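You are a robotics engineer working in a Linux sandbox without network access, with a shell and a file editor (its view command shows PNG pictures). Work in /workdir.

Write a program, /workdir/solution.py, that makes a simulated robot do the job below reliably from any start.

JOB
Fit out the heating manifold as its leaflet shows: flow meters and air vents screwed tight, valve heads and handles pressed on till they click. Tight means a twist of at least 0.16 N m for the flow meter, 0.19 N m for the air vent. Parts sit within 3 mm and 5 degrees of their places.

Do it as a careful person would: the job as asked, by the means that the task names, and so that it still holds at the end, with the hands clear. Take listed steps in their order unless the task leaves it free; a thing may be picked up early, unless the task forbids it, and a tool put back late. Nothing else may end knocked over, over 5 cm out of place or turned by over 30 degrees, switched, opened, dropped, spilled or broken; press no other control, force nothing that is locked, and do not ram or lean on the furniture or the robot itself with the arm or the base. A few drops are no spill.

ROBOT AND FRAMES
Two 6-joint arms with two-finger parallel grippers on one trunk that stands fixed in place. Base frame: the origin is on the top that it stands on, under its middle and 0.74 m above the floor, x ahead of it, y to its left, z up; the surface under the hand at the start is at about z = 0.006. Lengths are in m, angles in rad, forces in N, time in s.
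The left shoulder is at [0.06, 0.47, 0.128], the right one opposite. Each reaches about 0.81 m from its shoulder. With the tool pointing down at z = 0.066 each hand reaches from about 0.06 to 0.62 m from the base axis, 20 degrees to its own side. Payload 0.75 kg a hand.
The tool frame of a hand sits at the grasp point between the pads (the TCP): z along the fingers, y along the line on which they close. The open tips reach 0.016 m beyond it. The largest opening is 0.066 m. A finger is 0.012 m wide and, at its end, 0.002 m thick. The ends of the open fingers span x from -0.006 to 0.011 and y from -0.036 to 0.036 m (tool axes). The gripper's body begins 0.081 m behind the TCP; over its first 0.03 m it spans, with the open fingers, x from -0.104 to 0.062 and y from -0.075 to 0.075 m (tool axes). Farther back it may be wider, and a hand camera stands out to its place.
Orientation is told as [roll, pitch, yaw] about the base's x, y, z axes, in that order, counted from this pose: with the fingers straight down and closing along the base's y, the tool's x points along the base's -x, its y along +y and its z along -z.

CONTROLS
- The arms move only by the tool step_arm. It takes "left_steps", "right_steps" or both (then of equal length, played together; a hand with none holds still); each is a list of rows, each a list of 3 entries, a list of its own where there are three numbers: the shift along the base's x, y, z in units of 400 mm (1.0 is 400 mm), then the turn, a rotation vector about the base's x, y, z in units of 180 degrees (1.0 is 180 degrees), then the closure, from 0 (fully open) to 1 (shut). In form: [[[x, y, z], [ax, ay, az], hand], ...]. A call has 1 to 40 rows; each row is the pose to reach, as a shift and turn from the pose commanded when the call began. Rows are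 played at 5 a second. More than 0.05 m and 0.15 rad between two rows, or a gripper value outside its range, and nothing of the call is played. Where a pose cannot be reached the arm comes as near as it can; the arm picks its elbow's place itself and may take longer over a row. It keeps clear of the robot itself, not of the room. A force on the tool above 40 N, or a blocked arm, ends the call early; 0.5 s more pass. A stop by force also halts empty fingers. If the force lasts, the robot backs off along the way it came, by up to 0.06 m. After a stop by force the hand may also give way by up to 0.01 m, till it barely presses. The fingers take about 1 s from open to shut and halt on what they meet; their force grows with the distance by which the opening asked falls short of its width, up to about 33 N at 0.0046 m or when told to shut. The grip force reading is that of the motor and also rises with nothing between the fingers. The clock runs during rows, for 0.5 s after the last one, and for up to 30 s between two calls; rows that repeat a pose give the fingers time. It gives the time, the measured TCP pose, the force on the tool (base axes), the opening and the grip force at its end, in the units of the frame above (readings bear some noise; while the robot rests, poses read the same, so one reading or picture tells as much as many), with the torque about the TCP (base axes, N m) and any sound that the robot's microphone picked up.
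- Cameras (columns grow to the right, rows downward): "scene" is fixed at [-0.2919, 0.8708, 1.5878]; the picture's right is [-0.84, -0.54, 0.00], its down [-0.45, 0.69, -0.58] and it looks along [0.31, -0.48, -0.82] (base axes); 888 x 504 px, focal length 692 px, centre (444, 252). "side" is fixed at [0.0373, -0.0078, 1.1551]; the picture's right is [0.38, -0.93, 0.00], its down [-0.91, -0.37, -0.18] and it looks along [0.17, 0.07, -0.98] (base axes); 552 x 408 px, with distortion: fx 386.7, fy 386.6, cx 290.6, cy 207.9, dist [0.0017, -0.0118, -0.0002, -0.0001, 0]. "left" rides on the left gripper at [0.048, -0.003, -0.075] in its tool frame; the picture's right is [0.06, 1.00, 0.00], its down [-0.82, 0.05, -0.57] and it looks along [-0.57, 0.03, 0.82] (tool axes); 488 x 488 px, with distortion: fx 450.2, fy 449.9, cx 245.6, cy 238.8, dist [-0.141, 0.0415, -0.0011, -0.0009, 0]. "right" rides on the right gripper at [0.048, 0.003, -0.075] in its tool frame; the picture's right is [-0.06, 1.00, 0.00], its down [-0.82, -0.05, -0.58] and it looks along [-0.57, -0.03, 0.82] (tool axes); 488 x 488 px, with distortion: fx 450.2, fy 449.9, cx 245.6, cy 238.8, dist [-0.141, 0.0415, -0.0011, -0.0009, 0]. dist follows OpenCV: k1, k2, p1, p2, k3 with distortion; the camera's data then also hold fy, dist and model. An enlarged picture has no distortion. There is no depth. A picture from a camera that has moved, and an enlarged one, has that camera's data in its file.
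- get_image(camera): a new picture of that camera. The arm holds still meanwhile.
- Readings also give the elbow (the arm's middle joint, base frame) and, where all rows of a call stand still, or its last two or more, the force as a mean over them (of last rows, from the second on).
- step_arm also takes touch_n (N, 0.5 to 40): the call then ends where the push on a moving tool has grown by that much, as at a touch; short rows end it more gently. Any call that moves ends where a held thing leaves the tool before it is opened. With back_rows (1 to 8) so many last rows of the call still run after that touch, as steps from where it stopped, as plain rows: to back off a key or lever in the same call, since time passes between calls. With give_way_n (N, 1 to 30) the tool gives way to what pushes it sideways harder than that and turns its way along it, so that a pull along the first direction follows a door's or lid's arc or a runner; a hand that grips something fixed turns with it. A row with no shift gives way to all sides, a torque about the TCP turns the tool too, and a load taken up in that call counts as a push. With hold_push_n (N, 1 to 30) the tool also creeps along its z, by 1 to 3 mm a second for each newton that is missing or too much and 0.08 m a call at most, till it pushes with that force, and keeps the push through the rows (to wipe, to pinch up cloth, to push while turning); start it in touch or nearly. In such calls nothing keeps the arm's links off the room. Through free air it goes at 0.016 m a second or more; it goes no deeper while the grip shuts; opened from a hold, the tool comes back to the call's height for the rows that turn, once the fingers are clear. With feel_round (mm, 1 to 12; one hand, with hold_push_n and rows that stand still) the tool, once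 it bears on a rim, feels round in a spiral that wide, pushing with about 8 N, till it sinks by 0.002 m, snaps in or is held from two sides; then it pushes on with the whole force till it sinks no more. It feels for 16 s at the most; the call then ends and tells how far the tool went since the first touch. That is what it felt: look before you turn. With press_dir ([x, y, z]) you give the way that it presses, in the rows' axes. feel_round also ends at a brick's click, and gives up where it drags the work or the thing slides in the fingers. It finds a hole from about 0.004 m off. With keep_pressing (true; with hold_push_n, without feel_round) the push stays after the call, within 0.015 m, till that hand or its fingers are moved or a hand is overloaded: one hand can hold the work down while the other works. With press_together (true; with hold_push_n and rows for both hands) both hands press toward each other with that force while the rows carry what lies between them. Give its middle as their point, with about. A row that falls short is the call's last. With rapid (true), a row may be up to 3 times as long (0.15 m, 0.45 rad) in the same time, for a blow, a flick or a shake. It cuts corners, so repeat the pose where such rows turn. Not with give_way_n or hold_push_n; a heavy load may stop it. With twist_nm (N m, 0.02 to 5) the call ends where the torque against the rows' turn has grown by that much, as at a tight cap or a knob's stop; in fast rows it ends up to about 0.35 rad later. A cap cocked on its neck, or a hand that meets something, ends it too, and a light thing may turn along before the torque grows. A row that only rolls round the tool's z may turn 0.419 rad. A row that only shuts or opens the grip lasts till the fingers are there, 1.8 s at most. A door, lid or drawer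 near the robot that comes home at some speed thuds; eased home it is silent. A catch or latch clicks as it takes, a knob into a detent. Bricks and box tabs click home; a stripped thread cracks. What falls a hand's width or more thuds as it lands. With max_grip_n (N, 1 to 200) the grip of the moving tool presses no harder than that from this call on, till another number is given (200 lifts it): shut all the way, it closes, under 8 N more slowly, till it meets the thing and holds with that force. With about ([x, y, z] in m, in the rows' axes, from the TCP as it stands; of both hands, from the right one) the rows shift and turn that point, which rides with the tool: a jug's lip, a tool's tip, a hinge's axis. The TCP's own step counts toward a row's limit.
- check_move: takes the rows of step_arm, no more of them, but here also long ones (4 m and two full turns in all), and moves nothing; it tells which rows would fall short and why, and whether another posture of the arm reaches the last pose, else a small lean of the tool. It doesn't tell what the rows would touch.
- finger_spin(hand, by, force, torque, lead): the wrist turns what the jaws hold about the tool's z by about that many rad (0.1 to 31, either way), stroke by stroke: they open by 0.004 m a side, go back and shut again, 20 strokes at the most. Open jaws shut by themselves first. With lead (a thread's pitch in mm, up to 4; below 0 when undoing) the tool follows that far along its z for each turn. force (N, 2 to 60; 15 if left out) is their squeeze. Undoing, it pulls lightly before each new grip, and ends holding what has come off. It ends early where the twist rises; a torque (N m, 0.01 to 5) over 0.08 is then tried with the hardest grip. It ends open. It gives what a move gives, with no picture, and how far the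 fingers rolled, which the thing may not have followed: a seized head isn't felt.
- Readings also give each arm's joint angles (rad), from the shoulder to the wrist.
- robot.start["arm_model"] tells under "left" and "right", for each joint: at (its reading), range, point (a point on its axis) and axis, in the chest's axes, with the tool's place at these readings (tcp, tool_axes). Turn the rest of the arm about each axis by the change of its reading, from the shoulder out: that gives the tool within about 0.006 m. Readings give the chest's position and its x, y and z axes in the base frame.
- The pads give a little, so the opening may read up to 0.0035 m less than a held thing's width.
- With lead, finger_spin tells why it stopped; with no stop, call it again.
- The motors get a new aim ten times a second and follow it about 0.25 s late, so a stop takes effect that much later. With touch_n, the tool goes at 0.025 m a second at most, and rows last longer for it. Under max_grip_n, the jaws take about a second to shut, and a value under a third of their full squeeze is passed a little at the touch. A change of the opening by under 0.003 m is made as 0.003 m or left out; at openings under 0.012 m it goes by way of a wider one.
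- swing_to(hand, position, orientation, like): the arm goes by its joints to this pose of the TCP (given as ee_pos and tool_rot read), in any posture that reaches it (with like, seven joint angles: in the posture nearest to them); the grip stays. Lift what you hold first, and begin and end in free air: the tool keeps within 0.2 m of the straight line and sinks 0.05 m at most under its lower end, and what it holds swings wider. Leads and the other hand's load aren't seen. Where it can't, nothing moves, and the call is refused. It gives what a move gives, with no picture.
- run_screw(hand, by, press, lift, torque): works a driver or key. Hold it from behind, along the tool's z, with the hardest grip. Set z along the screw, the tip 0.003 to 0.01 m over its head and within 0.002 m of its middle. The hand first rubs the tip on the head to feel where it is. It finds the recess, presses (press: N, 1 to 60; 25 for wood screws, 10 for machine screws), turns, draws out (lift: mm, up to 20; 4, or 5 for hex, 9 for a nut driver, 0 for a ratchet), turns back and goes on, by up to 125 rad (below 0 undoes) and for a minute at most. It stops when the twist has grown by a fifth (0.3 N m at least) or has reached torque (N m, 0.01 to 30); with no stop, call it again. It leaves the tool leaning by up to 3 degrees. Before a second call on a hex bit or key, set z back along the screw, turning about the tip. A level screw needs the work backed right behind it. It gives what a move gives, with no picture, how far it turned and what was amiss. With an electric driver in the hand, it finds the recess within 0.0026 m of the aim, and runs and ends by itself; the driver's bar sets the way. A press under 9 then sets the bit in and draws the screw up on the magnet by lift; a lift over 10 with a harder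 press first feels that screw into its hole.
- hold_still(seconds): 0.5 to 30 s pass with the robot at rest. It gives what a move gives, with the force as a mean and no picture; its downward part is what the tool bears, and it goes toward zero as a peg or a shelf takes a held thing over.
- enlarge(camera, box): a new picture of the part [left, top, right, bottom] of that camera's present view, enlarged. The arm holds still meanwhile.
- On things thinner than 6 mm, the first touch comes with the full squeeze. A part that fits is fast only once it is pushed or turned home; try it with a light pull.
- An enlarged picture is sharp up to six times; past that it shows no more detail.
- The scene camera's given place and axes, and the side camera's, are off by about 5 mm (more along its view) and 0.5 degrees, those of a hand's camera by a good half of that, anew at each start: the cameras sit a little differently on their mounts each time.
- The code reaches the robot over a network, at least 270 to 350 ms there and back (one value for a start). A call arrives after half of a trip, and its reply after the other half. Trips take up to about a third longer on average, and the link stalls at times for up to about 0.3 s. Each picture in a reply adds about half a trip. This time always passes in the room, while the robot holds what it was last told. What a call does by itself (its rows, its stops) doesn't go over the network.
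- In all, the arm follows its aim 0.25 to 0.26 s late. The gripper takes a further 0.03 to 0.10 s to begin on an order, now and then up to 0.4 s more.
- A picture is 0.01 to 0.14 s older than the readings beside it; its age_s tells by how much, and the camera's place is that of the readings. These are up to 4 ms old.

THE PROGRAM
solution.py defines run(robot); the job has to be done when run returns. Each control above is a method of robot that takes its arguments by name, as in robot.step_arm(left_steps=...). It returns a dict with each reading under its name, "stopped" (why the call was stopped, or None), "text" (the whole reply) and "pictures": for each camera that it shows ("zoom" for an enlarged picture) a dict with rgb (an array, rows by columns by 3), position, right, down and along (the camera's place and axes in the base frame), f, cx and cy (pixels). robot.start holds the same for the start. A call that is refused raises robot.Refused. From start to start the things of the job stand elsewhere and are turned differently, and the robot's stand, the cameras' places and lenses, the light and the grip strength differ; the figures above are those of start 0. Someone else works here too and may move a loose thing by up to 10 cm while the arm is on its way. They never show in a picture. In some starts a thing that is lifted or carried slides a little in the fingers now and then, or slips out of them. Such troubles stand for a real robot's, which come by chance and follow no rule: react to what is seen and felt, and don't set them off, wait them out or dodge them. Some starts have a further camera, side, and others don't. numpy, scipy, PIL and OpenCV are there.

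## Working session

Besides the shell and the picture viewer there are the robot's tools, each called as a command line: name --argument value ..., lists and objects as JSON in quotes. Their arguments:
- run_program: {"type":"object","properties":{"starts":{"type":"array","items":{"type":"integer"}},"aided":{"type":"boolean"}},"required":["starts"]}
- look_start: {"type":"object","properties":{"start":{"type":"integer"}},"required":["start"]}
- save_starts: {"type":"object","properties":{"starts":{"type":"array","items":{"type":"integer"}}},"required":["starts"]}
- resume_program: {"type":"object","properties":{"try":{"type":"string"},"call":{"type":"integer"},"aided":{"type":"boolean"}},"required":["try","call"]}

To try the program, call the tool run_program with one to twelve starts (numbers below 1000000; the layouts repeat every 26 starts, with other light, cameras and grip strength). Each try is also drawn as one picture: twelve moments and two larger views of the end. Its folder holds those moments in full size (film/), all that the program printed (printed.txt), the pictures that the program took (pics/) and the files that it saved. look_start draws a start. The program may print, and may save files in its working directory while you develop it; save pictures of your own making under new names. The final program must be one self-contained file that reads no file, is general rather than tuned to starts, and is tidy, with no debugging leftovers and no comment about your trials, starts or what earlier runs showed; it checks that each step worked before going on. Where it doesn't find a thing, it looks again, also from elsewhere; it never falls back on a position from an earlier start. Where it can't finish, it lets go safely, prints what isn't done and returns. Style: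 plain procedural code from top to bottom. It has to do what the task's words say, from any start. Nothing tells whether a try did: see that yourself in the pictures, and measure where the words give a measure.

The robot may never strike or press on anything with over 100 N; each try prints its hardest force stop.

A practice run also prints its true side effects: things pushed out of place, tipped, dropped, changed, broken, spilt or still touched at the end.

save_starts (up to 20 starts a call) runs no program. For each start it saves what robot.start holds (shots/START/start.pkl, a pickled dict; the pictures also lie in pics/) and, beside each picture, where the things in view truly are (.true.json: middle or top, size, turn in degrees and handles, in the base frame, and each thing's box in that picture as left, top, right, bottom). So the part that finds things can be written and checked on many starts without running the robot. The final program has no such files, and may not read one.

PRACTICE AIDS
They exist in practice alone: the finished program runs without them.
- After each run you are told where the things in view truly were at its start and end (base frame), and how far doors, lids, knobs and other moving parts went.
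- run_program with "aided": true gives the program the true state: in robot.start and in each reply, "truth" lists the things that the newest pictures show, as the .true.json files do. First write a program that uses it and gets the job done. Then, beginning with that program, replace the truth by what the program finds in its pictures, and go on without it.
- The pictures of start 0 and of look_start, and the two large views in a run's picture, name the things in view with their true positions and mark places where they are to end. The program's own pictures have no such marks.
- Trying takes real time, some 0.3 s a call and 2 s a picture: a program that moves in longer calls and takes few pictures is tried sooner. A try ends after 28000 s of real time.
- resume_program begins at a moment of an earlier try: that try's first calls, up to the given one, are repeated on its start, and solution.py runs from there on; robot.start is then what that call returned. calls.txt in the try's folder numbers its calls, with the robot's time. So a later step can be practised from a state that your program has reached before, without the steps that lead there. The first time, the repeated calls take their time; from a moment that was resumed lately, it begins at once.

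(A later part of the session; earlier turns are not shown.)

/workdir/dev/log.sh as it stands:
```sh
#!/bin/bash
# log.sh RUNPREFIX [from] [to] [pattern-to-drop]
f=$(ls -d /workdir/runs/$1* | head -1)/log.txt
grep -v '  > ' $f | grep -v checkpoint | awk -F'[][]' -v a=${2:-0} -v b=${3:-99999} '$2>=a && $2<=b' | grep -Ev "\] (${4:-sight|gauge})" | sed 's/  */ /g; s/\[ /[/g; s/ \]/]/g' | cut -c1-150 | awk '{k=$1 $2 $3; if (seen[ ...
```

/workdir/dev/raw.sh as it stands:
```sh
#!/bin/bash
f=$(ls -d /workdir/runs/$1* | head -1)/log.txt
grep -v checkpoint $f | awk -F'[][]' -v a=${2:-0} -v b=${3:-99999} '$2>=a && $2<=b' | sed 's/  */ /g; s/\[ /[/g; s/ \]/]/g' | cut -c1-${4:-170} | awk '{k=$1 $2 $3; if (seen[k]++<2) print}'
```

```bash
cd /workdir && dev/log.sh 048_start3004 236 2000 'sight|gauge|twist|pressed|in hand|above|touch|rests|at grasp|close|to seat|on seat|truth|later' | head -120; cat runs/048_start3004/printed.txt | tail -20
```

```text
[236] found flow meter [-275. -197. 13.] [0.29 -0.96 -0.] 1.69 0.71 47
[236] choose flow meter [116. -139. 13.] [-0.97 -0.24 0.] right 0.0266 [1.702 0. 0.002 0.006] pick 1.91 seat -9 total 2.33 5
[251] lay by [120. -220. 13.] [0.5 -0.87 0.] 5.46
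[259] laid [0.5 0.1 1.9]
[261] choose flow meter [121. -220. 13.] [0.5 -0.86 0.] right 0.0266 [1.178 1. 0.003 0.008] pick 1.86 seat 1.77 total 3.63 19
[302] screw right 2.0 [0.86 0.55 1.08 0.04 1.48 -2.54]
[351] SEAT flow meter fast
[351] pinch flow meter [-127. -228. 12.] right 2.71 [-131. -213. 29.] [-0.64 -0.77 0. 0. 0. -1.] 0.057 0.066
[367] lay by [120. -260. 13.] [0.5 -0.87 0.] 5.56
[376] laid [-1.1 -1.7 -0.1]
[378] choose flow meter [119. -262. 13.] [0.5 -0.87 0.] right 0.0266 [0.916 1. 0.004 0.008] pick 1.85 seat 1.75 total 3.6 19
[415] screw right 1.8 [0.92 0.69 0.83 0.04 1.55 -1.26]
[472] SEAT flow meter fast
[472] pinch flow meter [-257. -206. 13.] right 2.58 [-250. -198. 21.] [0.17 -0.98 -0. -0.29 -0.05 -0.96] 0.037 0.048
[660] choose flow meter [-275. -197. 13.] [0.29 -0.96 -0.] right 0.0266 [1.178 1. 0.004 0.012] pick 1.28 seat 0.95 total 2.23 2
[676] lay by [-180. 0. 13.] [0.87 0.5 0.] 5.95
[684] laid [-0.8 0.4 -0.8]
[871] choose flow meter [-181. 0. 13.] [0.87 0.5 0.] left 0.0266 [1.178 1. 0.003 0.008] pick 1.86 seat 1.77 total 3.63 16
[910] felt [0.4 -0.4 -0.3]
[918] screw left 1.76 [0.94 0.78 0.66 -0.01 1.67 2.71]
[976] SEAT flow meter fast
[1139] look afresh
[1143] found air vent [-211. -105. 16.] [0.94 -0.34 0.04] 2.23 0.71 17
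[1147] found air vent [-183. -210. 17.] [1. 0.04 0.] 1.79 0.6 18
[1147] found red handle [-186. 156. 7.] [0.8 0.6 -0.] 2.39 0.89 4
[1151] found valve head [-109. 164. 25.] [0.22 0.9 -0.37] 2.0 0.55 15
[1151] found valve head [-192. 298. 25.] [-0.02 0.94 -0.35] 1.38 0.64 13
[1151] found valve head [-110. 429. 19.] [-0.99 -0.16 -0.02] 0.86 0.78 17
[1169] found valve head [-16. 297. 31.] [0.2 -0.41 -0.89] 1.39 0.53 28
[1176] found blue handle [-13. 371. 9.] [0.95 -0.33 0.01] 1.82 0.72 19
[1305] unsure valve head [-109. 164. 25.]
[1308] found valve head [-109. 163. 20.] [-0.16 -0.99 0.] 2.25 0.69 22
[1467] unsure valve head [-192. 298. 25.]
[1470] found valve head [-183. 299. 21.] [-0.77 0.64 0.01] 2.4 0.87 22
[1626] unsure valve head [-16. 297. 31.]
[1629] found valve head [-24. 293. 20.] [0.9 0.43 0.] 2.55 0.82 23
[1794] look afresh
[1797] found air vent [-212. -105. 16.] [0.94 -0.34 0.] 2.3 0.74 15
[1800] found air vent [-183. -206. 16.] [1. 0.05 0.01] 1.54 0.64 17
[1804] found valve head [-107. 177. 25.] [0.16 0.9 -0.41] 2.26 0.58 14
[1804] found red handle [-185. 157. 7.] [0.78 0.62 -0.01] 2.44 0.77 8
[1804] found valve head [-191. 300. 25.] [-0.02 0.94 -0.33] 1.3 0.64 14
[1804] found valve head [-112. 457. 20.] [0.02 1. -0.01] 1.96 0.41 11
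[1822] found valve head [-9. 298. 20.] [0.03 -1. -0.02] 2.11 0.43 12
[1829] found valve head [-111. 420. 22.] [-0.98 -0.17 -0.03] 1.59 0.77 42
[1829] found blue handle [-13. 371. 9.] [0.94 -0.33 0.01] 1.69 0.72 19
[1953] unsure valve head [-107. 177. 25.]
[1956] found valve head [-110. 164. 19.] [-0.16 -0.99 0.] 2.21 0.74 22
The air vent slipped out of the fingers; looking for it.
The air vent slipped out of the fingers; looking for it.
The flow meter slipped out of the fingers; looking for it.
One flow meter is tight at 0.26 N m.
One flow meter is tight at 0.30 N m.
One flow meter is tight at 0.29 N m.
Not done: one flow meter is not fitted.
Not done: one air vent is not fitted.
Not done: one air vent is not fitted.
Not done: one valve head is not fitted.
Not done: one valve head is not fitted.
Not done: one valve head is not fitted.
Not done: one valve head is not fitted.
Not done: one red handle is not fitted.
Not done: one blue handle is not fitted.
```

```bash
cd /workdir && cat src/i_survey.py && cat src/j_grips.py
```

```text
# ---------------------------------------------------------------- looking over the bench

def bench_cells():
    """Points at a part's height all over the bench where a part may lie."""
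    cells = np.array(list(product(np.arange(-0.34, 0.27, 0.02), np.arange(-0.44, 0.53, 0.02), [0.0])))
    cells[:, 2] = 0.018 + np.max([2 * s.half * (distance_to(s, cells) < 0.001) for s in MANIFOLD[:2]], 0)
    return cells[np.min([distance_to(s, cells) for s in fixtures()], 0) > 0.008]


def cells_shown(pose, cells, solids):
    """Which cells a hand's camera at this pose shows well, clear of its open fingers."""
    local = (cells - pose[:3, 3]) @ pose[:3, :3]
    u, v = np.abs(local[:, 0] / local[:, 2]), local[:, 1] / local[:, 2]
    shown = ((local[:, 2] > 0.1) & (length(local) < 0.52) & (np.abs(v) < 0.47)
             & ((u < 0.2 + 0.25 * np.maximum(v, 0)) | (v < -0.36) & (u < 0.45))
             & (unit(pose[:3, 3] - cells)[:, 2] > 0.7))
    shown[shown] = ~hidden(solids, pose[:3, 3], cells[shown])
    return shown


def survey_stations(hand, cells):
    """Postures high over the bench, and the cells that each shows."""
    poses = []
    for heading, reach, tilt, twist in product(SIDE[hand] * np.linspace(-0.1, 1.28, 9), (0.2, 0.29, 0.38, 0.46),
                                               (-0.45, -0.1, 0.3), (-2.8, -1.5, 0, 1.5, 2.8)):
        wrist = shoulder(hand) + reach * turn(heading * Z) @ X + (0.43 - 0.3 * reach) * Z
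        poses.append(pointing(wrist, heading, tilt) @ spin(twist * Z) @ shift(HAND * Z))
    joints = solve_linkage(hand, np.array(poses), 1)
    joints = joints[reachable(joints) & (joints[:, 2] > 0.6) & (clearance(hand, joints, OPEN, obstacles()) > 0.04)]
    solids = [s for s in obstacles() if max(s.radius, s.half) > 0.02]
    return joints, np.array([cells_shown(pose, cells, solids) for pose in tool_at(hand, joints) @ S.arms[hand].mount])


def look_from(hand, joints):
    """Go there and look; gives the view, or None."""
    if not arrive(hand, joints, OPEN):
        return None
    S.views.append(look(hand))
    return S.views[-1]


def empty_seats(kind):
    return [seat for seat in S.seats if seat.kind == kind and seat.state == "empty"]


def all_found():
    return all(sum(part.kind == kind for part in S.parts) >= len(empty_seats(kind)) for kind in HOMES)


def survey():
    """Look over the bench, first where it has been seen least, till all loose parts are accounted for."""
    solids = obstacles()
    seen = sum((cells_shown(view.pose, S.cells, solids) for view in S.views), np.zeros(len(S.cells)))
    for hand, least in zip(HANDS[::-1] * 3, (25, 25, 4, 4, 1, 1)):
        if all_found():
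            break
        joints, shown = survey_stations(hand, S.cells)
        own = np.where(carry(S.manifold, S.cells)[:, 1] * SIDE[hand] < 0.03, 1, 0.3)
        for _ in range(10):
            gain = shown @ (0.25 ** seen * own) / (1 + 0.1 * np.abs(joints - joints_now(hand)).max(1))
            best = gain.argmax()
            if gain[best] < least or all_found():
                break
            view = look_from(hand, joints[best])
            if view:
                notice([view])
                seen += shown[best]
            shown[best] = False


def stations_for(hand, target, distances, margin=0.025):
    """Postures from which the hand's camera sees target, the directions from target to it, and how clear it sees."""
    stations = product(distances, np.arange(-np.pi, np.pi, np.pi / 12), (-0.6, -0.3, 0, 0.3))
    joints = joints_for(hand, np.array([viewpoint(hand, target, *station) for station in stations]))
    joints = joints[reachable(joints) & (joints[:, 2] > 0.55) & (joints[:, 4] > 0.5)]
    joints = joints[clearance(hand, joints, OPEN, obstacles()) > margin]
    eyes, solids = (tool_at(hand, joints) @ S.arms[hand].mount)[:, :3, 3], fixtures()
    round_about = target + 0.018 * np.array([X, -X, Y, -Y, Z])
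    sight = np.array([1 - hidden(solids, eye, round_about).mean() for eye in eyes])
    return joints, unit(eyes - target), sight


def stations_round(target):
    """Up to three hands and postures from which target is seen closely, each from another side."""
    def worth(hand, joints, direction, sight):
        far = np.abs(joints - joints_now(hand)).max()
        return 2 * sight + direction[2] - 0.1 * far - sum(direction @ other[2] for other in chosen)

    options = [(hand, *option) for hand in HANDS for option in zip(*stations_for(hand, target, (0.26, 0.32)))]
    chosen = []
    while options and len(chosen) < 3:
        chosen.append(max(options, key=lambda option: worth(*option)))
    return [option[:2] for option in chosen]


def look_near(place):
    """Look closely at a place, till nothing is missing and the parts there are made out well."""
    def unsure_here(part):
        return not part.sure and length(part.pose[:2, 3] - place[:2]) < 0.08

    S.views = []
    for hand, joints in stations_round(np.append(place[:2], 0.02)):
        if (not all_found() or any(map(unsure_here, S.parts))) and look_from(hand, joints):
            S.parts = [part for part in S.parts if not unsure_here(part)]
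            notice(S.views)
    for part in filter(unsure_here, S.parts):
        part.sure = True


def find_parts():
    """Account for all loose parts: look where one was last seen, then everywhere, and again at those seen badly."""
    if not all_found() and S.last_seen is not None:
        look_near(S.last_seen)
    survey()
    for _ in range(12):
        unsure = [part for part in S.parts if not part.sure]
        if not unsure:
            break
        note('unsure', unsure[0].kind, np.round(unsure[0].pose[:3, 3] * 1000))
        look_near(unsure[0].pose[:3, 3])
        survey()


def get_bearings():
    """Find the manifold, gauge both arms on it, and find the leaflet; gives whether all that worked."""
    for hand in HANDS:
        swing(hand, PARK)
    S.manifold = spot_manifold()
    if S.manifold is None:
        return False
    S.leaflet = shift((0.09, 0.03, 0))  # as near as it can stand, till it has been seen
    for hand in HANDS:
        S.arms[hand].base = invert(S.manifold)
    for hand in HANDS:
        if not calibrate(hand):
            return False
        joints, directions, _ = stations_for(hand, np.array([0.07, 0.03 - 0.2 * SIDE[hand], 0.09]), (0.25, 0.3), 0.04)
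        if len(joints):
            look_from(hand, joints[(directions @ unit(np.array([-0.6, 0, 0.8]))).argmax()])
    S.manifold[:3, 3] = np.mean([invert(S.arms[hand].base)[:3, 3] for hand in HANDS], 0)
    S.leaflet = spot_leaflet()
    note('leaflet', S.leaflet[:2, 3], turn_of(S.leaflet)[2])
    S.cells = bench_cells()
    return True


# ---------------------------------------------------------------- choosing grips

# The places where a part is gripped: its width there, how far above its middle that is, and the turn about its z
# from its x to the line on which the fingers close. The first is the one by which it is set on its seat.
HANDLE_SITES = [(0.016, -0.002, np.pi / 2), (0.056, 0.005, 0)]
SITES = {"flow meter": [(0.0266, -0.002, 0)], "air vent": [(0.032, 0.004, 0)], "valve head": [(0.04, 0.006, 0)],
         "red handle": HANDLE_SITES, "blue handle": HANDLE_SITES}
# By how much a part stands above its home before it is screwed or pressed.
PERCH = {"flow meter": 0.006, "air vent": 0.006, "valve head": 0.004, "red handle": 0.002, "blue handle": 0.002}
CIRCLE = np.arange(36) * np.pi / 18
SLANTS = np.radians(np.arange(0, 151, 7.5))
GOOD_PLAN = 2.6


def opening_for(width, spare=0.016):
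    return min(width + spare, OPEN)


def perch_of(seat):
    return shift(PERCH[seat.kind] * Z) @ seat.pose


def grip_pose(site, slant, flip, x=PAD_X, z=0.0):
    """The tool in the part's frame: slanted away from its top, holding the site at x, z of the pads."""
    return (frame(about(2, site[2]), site[1] * Z) @ frame(about(0, slant) @ DOWN @ about(2, (flip - 0.5) * np.pi))
            @ shift((-x, 0, -z)))


def turned_about_axis(kind, pose):
    """The poses in which the part looks the same."""
    if is_handle(kind):
        return pose @ frame(about(2, np.array([0, np.pi])))
    return axis_frame(pose[:3, 2], pose[:3, 3]) @ frame(about(2, CIRCLE))


def rate_paths(hand, paths, opening, solids, least=0.002):
    """For short paths of tool poses: how well the arm can follow each (below 0: not at all), and its joints."""
    merits, postures = np.full(len(paths), -1.0), np.zeros((*paths.shape[:2], 6))
    for bend in (1, -1):
        joints = joints_for(hand, paths, bend)
        able = np.nonzero(reachable(joints).all(1) & (np.abs(np.diff(joints, axis=1)).max((1, 2)) < 0.6))[0]
        if len(able):
            joints = joints[able]
            gaps = clearance(hand, joints.reshape(-1, 6), opening, solids, table=0.008, far=0.01)
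            gaps = gaps.reshape(len(able), -1).min(1)
            room = np.minimum(joints - JOINT_LOW, JOINT_HIGH - joints).min(1) / JOINT_ROOM
            merit = (np.where(gaps > least, 1 + 100 * gaps, -9) - 0.04 * np.abs(joints[:, 0, 3])
                     - np.maximum(0.6 - np.abs(joints[..., 4]).min(1), 0) - 0.4 * np.maximum(1 - room.min(1), 0))
            for pose in S.arms[hand].barred:
                merit -= 0.7 * (np.abs((paths[able] - pose) * [0.1, 0.1, 0.1, 1]).max((2, 3)).min(1) < 0.025)
            better = merit > merits[able]
            merits[able[better]], postures[able[better]] = merit[better], joints[better]
    return merits, postures


def pad_point(site, tool, ground):
    """Where on the pads (x, z) a part on the ground has to be held for the fingertips to keep off the ground."""
    tips = np.array([(x, side * opening_for(site[0]) / 2, FINGER[0, 0]) for x in FINGER[0, 1:3] for side in (-1, 1)])
    toward = unit(np.array([-0.7 * tool[2, 0], 0, 1 - 0.7 * tool[2, 2]]))
    depth = max((ground + 0.003 - carry(tool, tips)[:, 2].min()) / -(tool[2, :3] @ toward), 0.002)
    return tuple(np.round(PAD_X * X + np.ceil(depth / 0.002 - 0.3) * 0.002 * toward, 3)[[0, 2]])


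def approaches(tools):
    return np.stack([tools @ shift(-back * Z) for back in (0.055, 0.025, 0)], 1)


def ways_to_pick(hand, part, site, solids):
    """For each grip (site, slant, flip, x, z) that can be taken on the part, the best way to take it."""
    ground, twins, styles, tools = ground_under(part.pose[:3, 3]), turned_about_axis(part.kind, part.pose), [], []
    for slant, flip in product(SLANTS, (0, 1)):
        for tool in twins @ grip_pose(site, slant, flip):
            if tool[2, 2] < -0.45 and abs(tool[2, 1]) < 0.4:
                x, z = pad_point(site, tool, ground)
                if z < 0.0135:
                    styles.append((site, slant, flip, x, z))
                    tools.append(tool @ shift((PAD_X - x, 0, -z)))
    if not tools:
        return {}
    tools, depths = np.array(tools), np.array([style[4] for style in styles])
    width, opening = site[0], opening_for(site[0])
    merits, postures = rate_paths(hand, approaches(tools), opening, solids)
    merits = np.where(merits > 0, np.maximum(merits - 0.8 * np.abs(tools[:, 2, 1]) - 15 * depths, 0.01), -1)
    ranked = {styles[i][:3]: i for i in np.argsort(merits) if merits[i] > 0}
    return {styles[i]: Record(merit=merits[i], joints=postures[i], tool=tools[i], opening=opening, width=width)
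            for i in ranked.values()}


def pinches(part):
    """All tool poses from which the fingertips would get some hold of the part: pose, opening, width and worth."""
    middle, floor = part.pose[:3, 3], ground_under(part.pose[:3, 3]) + 0.003
    cloud, found = surface_of(placed(SHAPES[part.kind], part.pose)) - middle, []
    places = np.array(list(product(np.arange(-0.024, 0.025, 0.002), np.arange(-0.016, 0.015, 0.003))))
    for heading, lean in product(CIRCLE[:18], (0, -0.12, 0.12, -0.3, 0.3, -0.55, 0.55, -0.8, 0.8, -1, 1)):
        rot = pointing(middle, heading, lean)[:3, :3]
        local = cloud @ rot
        x, beyond = np.abs(local[:, 0] - places[:, :1]), local[:, 2] - places[:, 1:]
        inset = np.minimum(-beyond, 0.005 - 0.27 * beyond - x)
        sides = [[np.where(inset > least, side * local[:, 1], -1) for least in (-0.002, 0, 0.003)] for side in (-1, 1)]
        (left, right), touches = np.array(sides).max(-1), np.array(sides)[:, 2].argmax(-1)
        width, span = left[1] + right[1], left[0] + right[0]
        skew = length((local[touches[0]] - local[touches[1]])[:, ::2]) / np.maximum(width, 0.001)
        worth = (-150 * (width - left[2] - right[2]) - 0.5 * np.maximum(skew - 0.25, 0) - 15 * np.abs(places[:, 0])
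                 - 0.4 * abs(lean) - 10 * np.maximum(0.004 - places[:, 1], 0))
        tips = middle + np.column_stack([places[:, 0], (right[0] - left[0]) / 2, places[:, 1]]) @ rot.T
        usable = (worth > -0.8) & (width > 0.005) & (span < 0.06) & (tips[:, 2] - 0.007 * abs(lean) > floor)
        worth += 110 * np.clip(places[:, 1], 0, 0.01) * np.maximum(1 - (places[:, 0] / 0.012) ** 2, 0)
        for i in np.nonzero(usable)[0]:
            for flip in (0, np.pi):
                tool = frame(rot @ about(2, flip), tips[i]) @ shift((-PAD_X, 0, -FINGER[0, 0]))
                found.append((tool, min(np.ceil(span[i] / 0.004 + 1.5) * 0.004, OPEN), width[i], worth[i]))
    return found


def way_to_pinch(part):
    """For a part that allows no side grip: the hand and the best way to get any hold of it, or None."""
    found, solids, ways = pinches(part), obstacles(part), []
    for hand, opening in product(HANDS, {pinch[1] for pinch in found}):
        tools, _, widths, worths = map(np.array, zip(*[pinch for pinch in found if pinch[1] == opening]))
        merits, postures = rate_paths(hand, approaches(tools), opening, solids, 0.0005)
        variety = 0.25 * min(part.failures, 2) * np.random.default_rng(part.failures).random(len(tools))
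        merits = np.where(merits > 0, 1 + merits + worths + variety, -1)
        best = merits.argmax()
        ways.append((hand, Record(merit=merits[best], joints=postures[best], tool=tools[best], opening=opening,
                                  width=widths[best])))
    return max((way for way in ways if way[1].merit > 0), key=lambda way: way[1].merit, default=None)


def rate_puts(hand, width, tools):
    """For each tool pose: how well a held part can be lowered to it and left there, and the joints on the way."""
    paths = np.stack([shift(0.045 * Z) @ tools, shift(0.02 * Z) @ tools, tools, tools @ shift(-0.04 * Z)], 1)
    return rate_paths(hand, paths, opening_for(width, 0.01), obstacles())


def next_seats(kind):
    """The empty seats that leave no gap between fitted parts, where the fingers would lack room."""
    row = [seat for seat in S.seats if seat.kind == kind]
    filled = {i for i, seat in enumerate(row) if seat.state != "empty"}
    return [seat for i, seat in enumerate(row) if i not in filled and (not filled or {i - 1, i + 1} & filled)]


def way_to_seat(hand, kind, grip):
    """The best way to set a part (grip: its pose in the tool frame) on one of the next seats, or None."""
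    if grip[2, 2] > 0.05 or (abs(grip[1, 1]) < 0.97 if is_handle(kind) else abs(grip[1, 2]) > 0.2):
        return None
    seats, poses = zip(*[(seat, pose) for seat in next_seats(kind) for pose in turned_about_axis(kind, seat.pose)])
    tools = shift(PERCH[kind] * Z) @ np.array(poses) @ invert(grip)
    merits, postures = rate_puts(hand, SITES[kind][0][0], tools)
    fitted, eyes = solids_of(seat for seat in S.seats if seat.state != "empty"), tools @ S.arms[hand].mount
    blind = np.hstack([hidden(fitted, perch_of(seat)[:3, 3], its[:, :3, 3])
                       for seat, its in zip(next_seats(kind), np.split(eyes, len(next_seats(kind))))])
    merits = np.where(merits > 0, np.maximum(merits - 0.4 * blind, 0.01), -1)
    best = merits.argmax()
    merit = merits[best] - 0.6 * max(grip[2, 2] + 0.6, 0)
    return Record(merit=merit, joints=postures[best], tool=tools[best], seat=seats[best]) if merits[best] > 0 else None


def seat_merit(hand, kind, style):
    """How well a grip serves to set the part on a seat; remembered until the seats change."""
    key = (hand, kind, style, tuple(seat.state == "empty" for seat in S.seats))
    if key not in S.known_merits:
        way = way_to_seat(hand, kind, invert(grip_pose(*style)))
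        S.known_merits[key] = way.merit if way else -9
    return S.known_merits[key]


def onward_merits(poses, site, slants, gain):
    """How well a part is taken from each pose on the bench; gain(hand, style) tells what a grip is good for."""
    best = np.zeros(len(poses))
    for hand, slant, flip in product(HANDS, slants, (0, 1)):
        style = (site, slant, flip, *pad_point(site, poses[0] @ grip_pose(site, slant, flip), 0))
        if style[4] < 0.0135 and gain(hand, style) > 0:
            merits = rate_paths(hand, approaches(poses @ grip_pose(*style)), opening_for(site[0]), obstacles())[0]
            best = np.maximum(best, (merits > 0) * (merits + gain(hand, style)))
    best = best.reshape(-1, 12)
    return (0.8 * best + 0.1 * np.roll(best, 1, 1) + 0.1 * np.roll(best, -1, 1)).ravel()


def free_spots(kind):
    """Places spread over the bench where there is room for the part to lie."""
    spots = np.array(list(product(np.arange(-0.26, 0.13, 0.02), np.arange(-0.4, 0.45, 0.02), [LYING_HEIGHT[kind]])))
    size = length(part_balls(kind, np.eye(4))[:, :3]).max()
    room = np.min([distance_to(s, spots) for s in obstacles() + S.blocked], 0) - size
    worth, chosen = np.minimum(room, 0.025) - 0.05 * length(spots - [-0.14, 0, 0]), []
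    for i in np.argsort(-worth):
        if room[i] > 0.008 and all(length(spots[i] - other) > 0.035 for other in chosen):
            chosen.append(spots[i])
    return np.array(chosen[:70])


def lay_bys(kind):
    """Poses in which a part may be left on the free bench, and how well it goes on to a seat from each."""
    def seating(hand, style):
        return seat_merit(hand, kind, style)

    lying = np.array([frame(about(2, yaw) @ about(0, -np.pi / 2), spot)
                      for spot in free_spots(kind) for yaw in CIRCLE[::3]])
    if not is_handle(kind):
        return lying, onward_merits(lying, SITES[kind][0], SLANTS[5:12:2], seating)
    # A handle can be had by its flat sides only once it stands, and stood up only from a steep grip on its wing tips.
    standing = shift((0.013 - LYING_HEIGHT[kind]) * Z) @ lying @ spin(np.pi / 2 * X)
    merits = np.append(onward_merits(lying, HANDLE_SITES[1], SLANTS[5:7], lambda *_: 0.5),
                       onward_merits(standing, HANDLE_SITES[0], SLANTS[:3], seating))
    return np.concatenate([lying, standing]), merits


def way_to_lay_by(hand, kind, grip, width, places):
    """The best way to leave a held part on the bench so that it can be taken anew, or None."""
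    poses, onward = places
    twins = turned_about_axis(kind, grip)
    tools = poses @ invert(twins[twins[:, 2, 1].argmax()])
    merits, postures = rate_puts(hand, width, tools)
    handy = 0.3 * (poses[:, 0, 3] <= 0) - 0.5 * length(tools[:, :3, 3])
    merits = np.where(merits > 0, merits + onward + handy, -1)
    best = merits.argmax()
    way = Record(merit=merits[best], joints=postures[best], tool=tools[best], pose=poses[best])
    return way if way.merit > 0 else None


def way_to_set_down(hand):
    """For a held part that cannot be laid flat: the way to set it on the bench as low as may be, or None."""
    part, cloud, tools = S.arms[hand].held, load_balls(hand)[:, :3], []
    for spot, heading, tilt in product(free_spots(part.kind), CIRCLE[::4], (-0.8, -0.4, 0, 0.4, 0.8)):
        tool = pointing(np.zeros(3), heading, tilt)
        over_spot = (spot - carry(tool, part.grip[:3, 3])) * [1, 1, 0]
        tools.append(shift(over_spot - carry(tool, cloud)[:, 2].min() * Z) @ tool)
    merits, postures = rate_puts(hand, part.width, np.array(tools))
    best = np.where(merits > 0, merits + 4 - 60 * (np.array(tools) @ part.grip)[:, 2, 3], -9).argmax()
    return Record(joints=postures[best], tool=tools[best]) if merits[best] > 0 else None


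def choose_pick(parts, direct):
    """Which of these parts (all of one kind) to take next, the hand and the way, or None.

    Best is a grip that also serves to set the part on a seat (if direct); else one with which it can be laid by.
    """
    kind = parts[0].kind
    picks = [(part, hand, style, way) for part, hand, site in product(parts, HANDS, SITES[kind])
             for style, way in ways_to_pick(hand, part, site, obstacles(part)).items()]
    ease = np.array([way.merit - 0.3 * part.failures for part, _, _, way in picks])
    if not picks or ease.max() < 0.5:
        for part in sorted(parts, key=lambda part: part.failures):
            pinch = way_to_pinch(part)
            if pinch:
                note('pinch', kind, np.round(part.pose[:3, 3] * 1000), pinch[0], round(pinch[1].merit, 2), np.round(pinch[1].tool[:3, 3] * 1000), np.round(pinch[1].tool[:3, 1:3].T.ravel(), 2), round(pinch[1].width, 3), round(pinch[1].opening, 3))
                return (part, *pinch)
    if not picks:
        return None
    merits = ease + [seat_merit(hand, kind, style) if direct else -9 for _, hand, style, _ in picks]
    if merits.max() < GOOD_PLAN:
        places = lay_bys(kind)
        for i in np.argsort(-ease)[:40]:
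            _, hand, style, way = picks[i]
            detour = way_to_lay_by(hand, kind, invert(grip_pose(*style)), way.width, places)
            if detour:
                merits[i] = max(merits[i], ease[i] + detour.merit - 5.2)
    part, hand, style, way = picks[merits.argmax()]
    note('choose', kind, np.round(part.pose[:3, 3] * 1000), np.round(part.pose[:3, 2], 2), hand, style[0][0], np.round(style[1:], 3), 'pick', round(way.merit, 2), 'seat', round(seat_merit(hand, kind, style), 2), 'total', round(max(merits), 2), len(picks))
    return part, hand, way
```

```bash
cd /workdir && grep -n truth runs/048_start3004/log.txt | head -5 | cut -c1-300; dev/raw.sh 048_start3004 468 500 200; dev/log.sh 048_start3004 0 236 'sight|gauge|twist|pressed|above|touch|rests|at grasp|close|to seat|on seat|truth|later'
```

```text
412:[280] truth ('eter', [0.389, -0.079, 0.169], 1)
419:[284] truth ('eter', [0.389, -0.079, 0.158], 1)
436:[296] truth ('eter', [0.39, -0.08, 0.129], 0)
446:[302] truth ('eter', [0.39, -0.08, 0.129], 0)
520:[355] truth ('eter', [0.39, -0.08, 0.123], 0)
[468] > step_arm {'right_steps': 2} p=[44.8 -25.4 140.8] F=[-6.5, -7.4, -0.3] T=[-0.05, -0.23, 0.08] w=0.0243 ff=30.1 
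[468] twist 18.0 0.099 -0.001 True [44.8 -25.4 140.8] 0.0243
[469] > step_arm {'right_steps': 2} p=[44.9 -25.4 140.8] F=[-1.3, -2.5, 1.2] T=[-0.26, -0.13, 0.1] w=0.0243 ff=29.1 
[469] twist 18.4 0.114 0.014 True [44.9 -25.4 140.8] 0.0243
[470] > step_arm {'right_steps': 1} p=[45.1 -25.3 140.5] F=[-2.4, -3.8, 0.0] T=[-0.14, -0.11, 0.39] w=0.0243 ff=29.6 
[470] twist 18.8 0.399 0.299 True [45.1 -25.3 140.5] 0.0243
[471] > step_arm {'right_steps': 1, 'max_grip_n': 200} p=[44.8 -25.3 140.6] F=[-5.1, -7.9, -2.8] T=[-0.02, -0.08, 0.04] w=0.0375 ff=0.1 
[472] > step_arm {'right_steps': 8} p=[43.3 -25.9 176.] F=[5.9, 8.1, 2.4] T=[-0.03, 0.02, -0.03] w=0.0375 ff=0.0 
[472] SEAT flow meter fast
[472] pinch flow meter [-257. -206. 13.] right 2.58 [-250. -198. 21.] [0.17 -0.98 -0. -0.29 -0.05 -0.96] 0.037 0.048
[473] > step_arm {'right_steps': 30} p=[-233.3 -196.4 74.4] F=[-0.4, -4.7, -0.2] T=[-0.03, 0.05, 0.01] w=0.0375 ff=0.0 
[474] > step_arm {'right_steps': 1} p=[-233. -195.5 74.2] F=[-2.2, -4.3, -0.4] T=[0.03, 0.0, 0.03] w=0.0483 ff=0.1 
[475] > hold_still {'seconds': 0.5} p=[-232.9 -195.2 74.3] F=[-0.9, -4.3, 0.2] T=[0.06, 0.0, 0.02] w=0.0483 ff=0.0 
[476] > get_image {'camera': 'right'} {'taken': ''} pic 69
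[476] truth ('eter', [0.39, -0.03, 0.123], 0) ('eter', [0.39, -0.08, 0.123], 0)
[476] close 0.23 309 0.35 13.2 [-15.4 14.3 0.1] [-0.2 0.1 13.7]
[477] > step_arm {'right_steps': 7} p=[-181. -173.4 161.9] F=[0.3, 0.2, -3.7] T=[0.08, 0.04, 0.05] w=0.0483 ff=0.1 
[478] > step_arm {'right_steps': 1} p=[-180.7 -173.4 163.3] F=[0.9, 0.4, -1.4] T=[0.0, 0.01, -0.08] w=0.066 ff=0.0 
[479] > hold_still {'seconds': 0.5} p=[-180.7 -173.3 163.6] F=[-0.1, 1.4, -2.7] T=[-0.03, 0.01, -0.05] w=0.066 ff=0.0 
[480] > get_image {'camera': 'right'} {'taken': ''} pic 70
[480] truth ('eter', [0.39, -0.03, 0.123], 0) ('eter', [0.39, -0.08, 0.123], 0)
[481] > step_arm {'right_steps': 17} p=[-239.1 -313.3 222.9] F=[1.5, 2.8, 2.4] T=[0.05, -0.05, 0.02] w=0.066 ff=0.1 
[482] > hold_still {'seconds': 0.5} p=[-239.1 -313.5 222.7] F=[1.0, 2.5, 2.0] T=[0.06, -0.03, 0.04] w=0.066 ff=0.1 
[483] > get_image {'camera': 'right'} {'taken': ''} pic 71
[483] truth ('eter', [0.39, -0.03, 0.123], 0) ('eter', [0.39, -0.08, 0.123], 0)
[484] > step_arm {'right_steps': 21} p=[-188.6 -104.7 137.7] F=[-3.0, -5.0, -2.0] T=[0.04, -0.04, -0.07] w=0.066 ff=0.0 
[485] > hold_still {'seconds': 0.5} p=[-188.5 -104.5 137.8] F=[-1.9, -5.6, -1.9] T=[0.04, -0.02, -0.09] w=0.066 ff=0.0 
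[486] > get_image {'camera': 'right'} {'taken': ''} pic 72
[486] truth ('eter', [0.39, -0.03, 0.123], 0) ('eter', [0.39, -0.08, 0.123], 0)
[487] > step_arm {'right_steps': 14} p=[116.5 -287.3 242.4] F=[0.3, -0.2, -3.5] T=[-0.01, 0.07, 0.07] w=0.066 ff=0.1 
[488] > hold_still {'seconds': 0.5} p=[116.6 -287.4 242.9] F=[0.7, -0.5, -2.4] T=[0.02, 0.03, 0.06] w=0.066 ff=0.2 
[489] > get_image {'camera': 'right'} {'taken': ''} pic 73
[489] truth ('eter', [0.39, -0.03, 0.123], 0) ('eter', [0.39, -0.08, 0.123], 0)
[490] > step_arm {'right_steps': 11} p=[-88.9 -291.5 308.4] F=[3.3, 1.9, 3.3] T=[-0.02, -0.1, 0.03] w=0.066 ff=0.1 
[491] > hold_still {'seconds': 0.5} p=[-89.1 -291.6 308.3] F=[3.8, 1.5, 3.6] T=[0.02, -0.05, 0.03] w=0.066 ff=0.0 
[492] > get_image {'camera': 'right'} {'taken': ''} pic 74
[492] truth ('eter', [0.39, -0.03, 0.123], 0) ('eter', [0.39, -0.08, 0.123], 0)
[493] > step_arm {'right_steps': 8} p=[51.6 -382.4 277.4] F=[-4.7, 0.2, -3.2] T=[-0.03, 0.07, -0.01] w=0.066 ff=0.1 
[494] > hold_still {'seconds': 0.5} p=[51.9 -382.4 277.8] F=[-4.4, 0.1, -3.1] T=[-0.03, 0.01, 0.0] w=0.066 ff=0.0 
[495] > get_image {'camera': 'right'} {'taken': ''} pic 75
[495] truth ('eter', [0.39, -0.03, 0.123], 0) ('eter', [0.39, -0.08, 0.123], 0)
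[496] > step_arm {'right_steps': 15} p=[-22.5 -403.3 272.3] F=[-3.5, -1.0, -3.3] T=[0.0, -0.04, 0.04] w=0.066 ff=0.0 
[497] > hold_still {'seconds': 0.5} p=[-22.4 -403. 272.5] F=[-2.0, -1.0, -3.3] T=[-0.01, -0.06, 0.03] w=0.066 ff=0.0 
[498] > get_image {'camera': 'right'} {'taken': ''} pic 76
[498] truth ('eter', [0.39, -0.03, 0.123], 0) ('eter', [0.39, -0.08, 0.123], 0)
[499] > step_arm {'right_steps': 11} p=[-18.9 -118.2 223.9] F=[-3.4, -6.6, -3.3] T=[0.04, 0.07, 0.03] w=0.066 ff=0.1 
[500] > hold_still {'seconds': 0.5} p=[-18.9 -117.9 224.1] F=[-3.4, -4.2, -1.6] T=[-0.03, 0.08, 0.05] w=0.066 ff=0.0 
[64] leaflet [0.184 -0.004] 0.008
[64] found valve head [-98. 48. 20.] [0.14 -0.99 0.] 1.57 0.77 89
[64] found air vent [-1. -183. 17.] [-1. -0.08 0.01] 2.11 0.66 71
[64] found air vent [89. -213. 17.] [-0. -1. 0.02] 1.98 0.67 69
[64] found valve head [-110. 163. 20.] [-0.16 -0.99 0.01] 1.39 0.85 57
[64] found flow meter [-127. -228. 12.] [0.39 0.92 0.01] 1.09 0.78 50
[64] found red handle [-186. 155. 9.] [0.79 0.61 0.] 2.56 0.77 15
[64] found flow meter [-99. -125. 13.] [-0.44 -0.9 -0.] 1.5 0.74 51
[64] found flow meter [116. -139. 13.] [-0.97 -0.24 0.] 1.56 0.79 42
[64] found blue handle [-13. 371. 8.] [0.95 -0.31 -0.01] 1.75 0.74 17
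[64] found flow meter [-257. -206. 13.] [-0.55 -0.84 -0.] 1.46 0.73 46
[64] found valve head [-117. 458. 26.] [0.03 0. 1.] 1.19 0.49 12
[83] found valve head [-112. 420. 22.] [-0.99 -0.16 0.01] 1.25 0.76 42
[83] unsure valve head [-117. 458. 26.]
[89] found valve head [-182. 299. 20.] [-0.77 0.63 0.] 2.08 0.63 10
[89] pinch valve head [-98. 48. 20.] left 3.97 [-97. 49. 25.] [0. 1. 0. 0.12 0. -0.99] 0.057 0.064
[102] in hand 0.4 380 d [0.7 0.1 -10.3] [-4.2 0.6 2.7] at [-106.6 51.3 82.8] [6. -56.7]
[103] lay by [-20. 280. 20.] [0.87 0.5 0.] 6.12
[105] in hand 0.3 380 d [3.7 0.2 -6.9] [-3.4 0.5 2.] at [-21.9 275.2 71.] [50.5 26.8]
[111] laid [4. -0.5 0.3]
[113] pinch air vent [-1. -183. 17.] right 2.75 [-1. -188. 43.] [1. -0. 0. 0. 0.12 -0.99] 0.043 0.056
[127] early touch 25.3
[129] lost []
[133] found air vent [-8. -181. 17.] [-1. -0. 0.02] 1.68 0.72 17
[133] pinch air vent [89. -213. 17.] right 3.25 [90. -216. 25.] [-0.64 0.77 0. 0.23 0.19 -0.96] 0.052 0.06
[148] in hand 0.31 569 d [-0.4 0.7 -1.5] [-1.2 -1.2 0.7] at [101.8 -209.6 67.7] [0.1 -57.3]
[150] lost ['thud']
[154] found air vent [-224. -138. 16.] [0.92 -0.39 0.06] 1.94 0.64 18
[154] choose flow meter [-99. -125. 13.] [-0.44 -0.9 -0.] right 0.0266 [1.178 0. 0. 0.012] pick 0.65 seat 1.69 total 1.38 2
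[168] in hand 0.7 576 d [-0.2 0.2 0.8] [-0.1 0.9 0.3] at [-109.4 -134.8 67.4] [-27. -50.5]
[170] lay by [-180. -80. 13.] [0.5 -0.87 0.] 5.92
[172] in hand 0.7 574 d [-0.1 0.1 0.2] [-0. -0. 0.] at [-180.5 -81.8 57.5] [28.8 -49.5]
[178] laid [-1. 1.9 -2.3]
[180] pinch air vent [-8. -181. 17.] right 2.8 [-9. -186. 43.] [1. -0. 0. 0. 0.12 -0.99] 0.043 0.056
[194] in hand 0.32 376 d [4.3 -0. -15.9] [0.1 0. -0.2] at [-11.6 -187.8 87.7] [-57.3 -0.6]
[195] lay by [-180. -200. 16.] [1. -0. 0.] 6.08
[197] in hand 0.48 471 d [-4. 0.3 15.8] [-0. 0. -0.2] at [-179. -198.8 44.3] [57.3 -0.5]
[202] laid [0. 0.5 -5.7]
[204] choose flow meter [-181. -78. 13.] [0.51 -0.86 0.] right 0.0266 [1.178 1. 0.003 0.008] pick 1.86 seat 1.77 total 3.63 28
[218] in hand 0.67 389 d [0.9 0.1 -0.6] [0. -0.6 0.] at [-183.9 -81.3 69.1] [28.9 -49.4]
[220] lost []
[224] found air vent [-211. -105. 16.] [0.94 -0.34 0.04] 1.93 0.63 19
[236] found flow meter [-275. -197. 13.] [0.29 -0.96 -0.] 1.69 0.71 47
[236] choose flow meter [116. -139. 13.] [-0.97 -0.24 0.] right 0.0266 [1.702 0. 0.002 0.006] pick 1.91 seat -9 total 2.33 5
```

```bash
cd /workdir && ls runs/048_start3004 runs/048_start3004/film; cat src/h_parts.py
```

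```text
runs/048_start3004:
calls.txt
film
film.png
log.txt
pics
printed.txt
solution.py
spy
states
views

runs/048_start3004/film:
00_0s.png
01_71s.png
02_262s.png
03_530s.png
04_908s.png
05_1390s.png
06_1904s.png
07_2885s.png
08_3383s.png
09_3950s.png
10_4859s.png
11_5507s.png
# ---------------------------------------------------------------- making out the parts

# Mean and spread of log(red / green), log(blue / green) and log(green), each against the bench's.
TINTS = {"bench": ((0, 0, -0.1), (0.05, 0.06, 0.22)), "shadow": ((0, -0.03, -0.6), (0.07, 0.1, 0.35)),
         "wood": ((0.27, -0.3, 0.1), (0.08, 0.13, 0.5)), "brass": ((0.3, -0.95, -0.1), (0.12, 0.35, 0.5)),
         "red": ((1.1, -0.05, -0.7), (0.35, 0.15, 0.5)), "blue": ((-0.55, 0.55, -0.3), (0.25, 0.2, 0.4)),
         "white": ((0.03, 0.02, 0.5), (0.06, 0.08, 0.22)), "grey": ((0.02, 0.06, 0.25), (0.06, 0.08, 0.22)),
         "dark": ((0, 0, -0.9), (0.15, 0.2, 0.4)), "clear": ((0.05, 0.05, 0.1), (0.1, 0.1, 0.25))}
KEY_TINT = {"flow meter": "red", "air vent": "brass", "valve head": "white", "red handle": "red", "blue handle": "blue"}
SURE = 0.55  # the share of a part's outline that has to lie on edges for its pose to be trusted
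LYING_HEIGHT = {"flow meter": 0.013, "air vent": 0.0165, "valve head": 0.02, "red handle": 0.008, "blue handle": 0.008}


def spot_leaflet():
    """The leaflet's pose: where its white face stands out most from what lies round it."""
    up, t = unit(LEAFLET_SLOPE), np.linspace(0.02, 0.98, 24)[:, None]
    sides = [((t - 0.5) * 0.42 * Y, up), (t * LEAFLET_SLOPE / 2 - 0.21 * Y, Y), (t * LEAFLET_SLOPE / 2 + 0.21 * Y, -Y)]
    best = np.array([0.15, 0.03, 0])
    for step, counts in ((0.008, (12, 16, 3)), (0.002, (4, 4, 4))):
        tries = best + step * np.array(list(product(*(range(-n, n + 1) for n in counts)))) * [1, 1, 4]
        poses, score = frame(about(2, tries[:, 2]), tries * [1, 1, 0]), 0
        for view, sign in product(S.views, (1, -1)):
            points = np.vstack([edge + sign * (0.002 + step / 2) * inward for edge, inward in sides])
            pixels = project(view, points @ np.swapaxes(poses[:, :3, :3], 1, 2) + poses[:, None, :3, 3])
            white = np.where(is_free(view, pixels), sample(view.tone.min(2), pixels), np.nan)
            if sign < 0:
                score = score + np.nansum(np.clip(inside - white, -0.1, 0.1), 1)
            inside = white
        best = tries[score.argmax()]
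    return poses[score.argmax()]


def weigh_tints(view):
    """Add to the view, at half size, the odds of each pixel's showing each of the parts' tints."""
    cells, eye = S.cells[S.cells[:, 2] < 0.02] * [1, 1, 0], view.pose[:3, 3]
    rgb = cv2.resize(view.rgb.astype(np.float32), None, fx=0.5, fy=0.5, interpolation=cv2.INTER_AREA) + 6
    pixels = project(view, cells)
    pixels = pixels[is_free(view, pixels) & ~hidden(fixtures(), eye, cells)]
    samples = S.arms[view.hand].bench_tints
    if len(pixels) > 12:
        samples.append(np.log(np.median(sample(rgb, pixels[None] / 2)[0], 0)))
    bench = np.median(samples, 0) if samples else np.log([125, 123, 115])
    bench += samples[-1][1] - bench[1] if len(pixels) > 12 else 0
    r, g, b = np.moveaxis(np.log(rgb) - bench, -1, 0)
    tint = np.dstack([r - g, b - g, g]).astype(np.float32)
    chance = {name: (1 + (((tint - np.float32(mean)) / np.float32(spread)) ** 2).sum(2) / 8) ** -5.5 / np.prod(spread)
              for name, (mean, spread) in TINTS.items()}
    ground = 0.5 * chance["bench"] + 0.2 * chance["shadow"] + 0.3 * chance["wood"] + 0.1
    view.open = (view.free & ~paint(view, [corners_of(s) for s in fixtures()[2:] if s.half], 2))[::2, ::2]
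    view.odds = np.array([np.clip(np.log((chance[name] + 0.1) / ground), -2, 3) * view.open
                          for name in TINTS], np.float16)


def drawn(view, solids):
    """Sample pixels (at half size) that the solids cover, the tint meant for each, and the area each stands for."""
    eye, corners = view.pose[:3, 3], np.vstack([corners_of(s) for s in solids])
    depth = (corners.mean(0) - eye) @ view.pose[:3, 2]
    stride = max(round(0.002 * view.f / max(depth, 0.05) / 2), 1)
    extent = np.clip(project(view, corners) / 2, 0, np.array(view.open.shape[::-1]) - 1).astype(int)
    pixels = np.stack(np.meshgrid(*map(np.arange, extent.min(0), extent.max(0), (stride, stride))), -1).reshape(-1, 2)
    entries = np.array([ray_entry(s, eye, rays_through(view, 2 * pixels + 0.5)) for s in solids])
    hit = np.isfinite(entries).any(0)
    tints = np.array([list(TINTS).index(s.colour) for s in solids])[entries.argmin(0)]
    return pixels[hit], tints[hit], (2 * stride * depth / view.f) ** 2


def likeness(view, kind, pose):
    """The odds summed over the area (cm2) where the part would show, and that area."""
    pixels, tints, area = drawn(view, placed(SHAPES[kind], pose))
    u, v = pixels.T
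    return np.array([view.odds[tints, v, u].sum(dtype=float), view.open[v, u].sum()]) * area * 1e4


def ground_under(point):
    return max([0.0] + [2 * s.half for s in MANIFOLD[:2] if distance_to(s, point * [1, 1, 0]) < 0.001])


def resting_poses(kind, point, leans):
    """The ways in which the part may rest with its middle over point and its axis at these angles to the bench."""
    corners, poses = np.vstack([corners_of(s) for s in SHAPES[kind]]), []
    for lean in leans:
        tilted = turn((np.pi / 2 + lean) * X)
        middle = (*point[:2], ground_under(point) - (corners @ tilted.T)[:, 2].min())
        count = 24 if abs(lean) < 1.5 or is_handle(kind) else 1
        poses += [frame(turn(yaw * Z) @ tilted, middle) for yaw in np.arange(count) * 2 * np.pi / count]
    return poses


def slide_tints(view, kind, pose, span=0.03):
    """Slide the part, keeping its height, to where the tints suit it best; gives that pose."""
    pixels, tints, _ = drawn(view, placed(SHAPES[kind], pose))
    reach = span * view.f / length(pose[:3, 3] - view.pose[:3, 3]) / 2
    steps = np.unique(np.round(np.linspace(-reach, reach, 15)).astype(int))
    moves = np.array(list(product(steps, steps)))
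    u, v = np.moveaxis(np.clip(pixels + moves[:, None], 0, np.array(view.open.shape[::-1]) - 1), -1, 0)
    odds = view.odds[tints, v, u].sum(1, dtype=float)
    middle = drop_onto(view, project(view, pose[:3, 3]) + 2 * moves[odds.argmax()], pose[2, 3])
    return frame(pose[:3, :3], middle)


def blobs(view, tint):
    """Where patches of this tint lie that no known part accounts for, and their areas (cm2)."""
    known = paint(view, [corners_of(s) for s in part_solids()], 5)[::2, ::2]
    odds = view.odds[list(TINTS).index(tint)]
    mask = cv2.morphologyEx(((odds > 1.5) & ~known).astype(np.uint8), cv2.MORPH_OPEN, np.ones((3, 3)))
    _, _, stats, middles = cv2.connectedComponentsWithStats(mask)
    points = drop_onto(view, 2 * middles[1:] + 0.5, 0.018)
    areas = stats[1:, 4] * (2 * (points - view.pose[:3, 3]) @ view.pose[:3, 2] / view.f) ** 2 * 1e4
    return [(point, area) for point, area in zip(points, areas)
            if 1.2 < area < 60 and length(S.cells - point).min() < 0.03]


def views_of(point, views, most=4):
    """The views that show the point best."""
    def worth(view):
        ring = project(view, point + 0.025 * np.vstack([np.eye(3), -np.eye(3), np.zeros(3)]))
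        u, v = np.clip(ring / 2, 0, np.array(view.open.shape[::-1]) - 1).astype(int).T
        return view.open[v, u].mean() ** 2 / length(point - view.pose[:3, 3])
    return [view for view in sorted(views, key=worth)[::-1][:most] if worth(view) > 0.4]


def fit_part(kind, pose, views, reaches=(6, 4, 3, 2)):
    """Fit a part's pose to the views; adds how well its tints suit them, and its merit among fits and among kinds."""
    propped = 0.15 < abs(pose[2, 2]) < 0.97
    height, lean = (0.006, 0.12) if propped and len(views) > 1 else (0.0015, 0.04)
    doubt = (0.006, 0.006, height, lean, lean, 0.15)
    fit = fit_outline(views, SHAPES[kind], pose, doubt, reaches, 0.002, fixtures())
    odds, area = sum(likeness(view, kind, fit.pose) for view in views)
    fit.kind, fit.odds, fit.area = kind, odds / (area + 1), area
    fit.merit = fit.share * fit.count ** 0.3 * (2 + fit.odds) * (0.9 if propped else 1)
    fit.cover = odds / len(views) * fit.share
    fit.sure = fit.share > SURE and fit.odds > 0.5 and (len(views) > 1 or not propped)
    return fit


def refit_part(kind, pose, views):
    """The best fit of a part that lies somewhere near this pose, either way round."""
    starts, shifts = [pose], 1.3 * np.array(list(product(STEPS, STEPS, [0])))
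    for yaw in (0, np.pi):
        turned = shift(pose[:3, 3]) @ frame(about(2, yaw + np.linspace(-0.3, 0.3, 9))) @ frame(pose[:3, :3])
        starts += likely_poses(views[0], SHAPES[kind], turned, shifts, fixtures(), 7 - 3 * (yaw > 0))
    fits = [fit_part(kind, start, views, CLOSE_REACHES) for start in starts]
    return max(fits, key=lambda fit: fit.merit * (1 if angle_between(fit.pose[:3, 2], pose[:3, 2]) < 1 else 0.95))


def identify(point, tint, views):
    """The part that best accounts for a patch of tint at point: lying or standing, else propped on something."""
    views, found = views_of(point, views), []
    for leans in [(0, -np.pi / 2, np.pi / 2), (-0.35, 0.35), (-0.7, 0.7), (-1.05, 1.05)][:2 * len(views)]:
        fits = []
        for kind in (kind for kind in SHAPES if KEY_TINT[kind] == tint):
            poses = [slide_tints(views[0], kind, pose) for pose in resting_poses(kind, point, leans)]
            poses.sort(key=lambda pose: -sum(likeness(view, kind, pose)[0] for view in views))
            fits += [fit_part(kind, pose, views) for pose in poses[:5]]
        best = max(fits, key=lambda fit: fit.cover)
        found.append(refit_part(best.kind, best.pose, views))
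        if found[-1].share > SURE + 0.05:
            break
    return max(found, key=lambda fit: fit.merit, default=None)


def convincing(fit):
    return (fit.share > (0.35 if fit.odds > 0.8 else 0.55) and fit.odds > -0.3
            and fit.area > (4 if is_handle(fit.kind) else 8))


def strike_off(part):
    S.parts = [other for other in S.parts if other is not part]


def notice(views):
    """Add the loose parts that these new views show for the first time."""
    for view in S.views:
        if not hasattr(view, "odds"):
            weigh_tints(view)
    seeds = [(area / length(point - view.pose[:3, 3]), tint, point)
             for view in views for tint in set(KEY_TINT.values()) for point, area in blobs(view, tint)]
    tried = []
    for _, tint, point in sorted(seeds, key=lambda seed: -seed[0]):
        if (all(distance_to(s, point) > 0.012 for s in part_solids())
                and all(t != tint or length(p - point) > 0.015 for t, p in tried)):
            tried.append((tint, point))
            fit = identify(point, tint, S.views)
            if fit and convincing(fit) and all(length(p.pose[:3, 3] - fit.pose[:3, 3]) > 0.018 for p in S.parts):
                note('found', fit.kind, np.round(fit.pose[:3, 3] * 1000), np.round(fit.pose[:3, 2], 2), round(fit.odds, 2), round(fit.share, 2), round(fit.area))
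                S.parts.append(Record(kind=fit.kind, pose=fit.pose, sure=fit.sure, failures=0))
```

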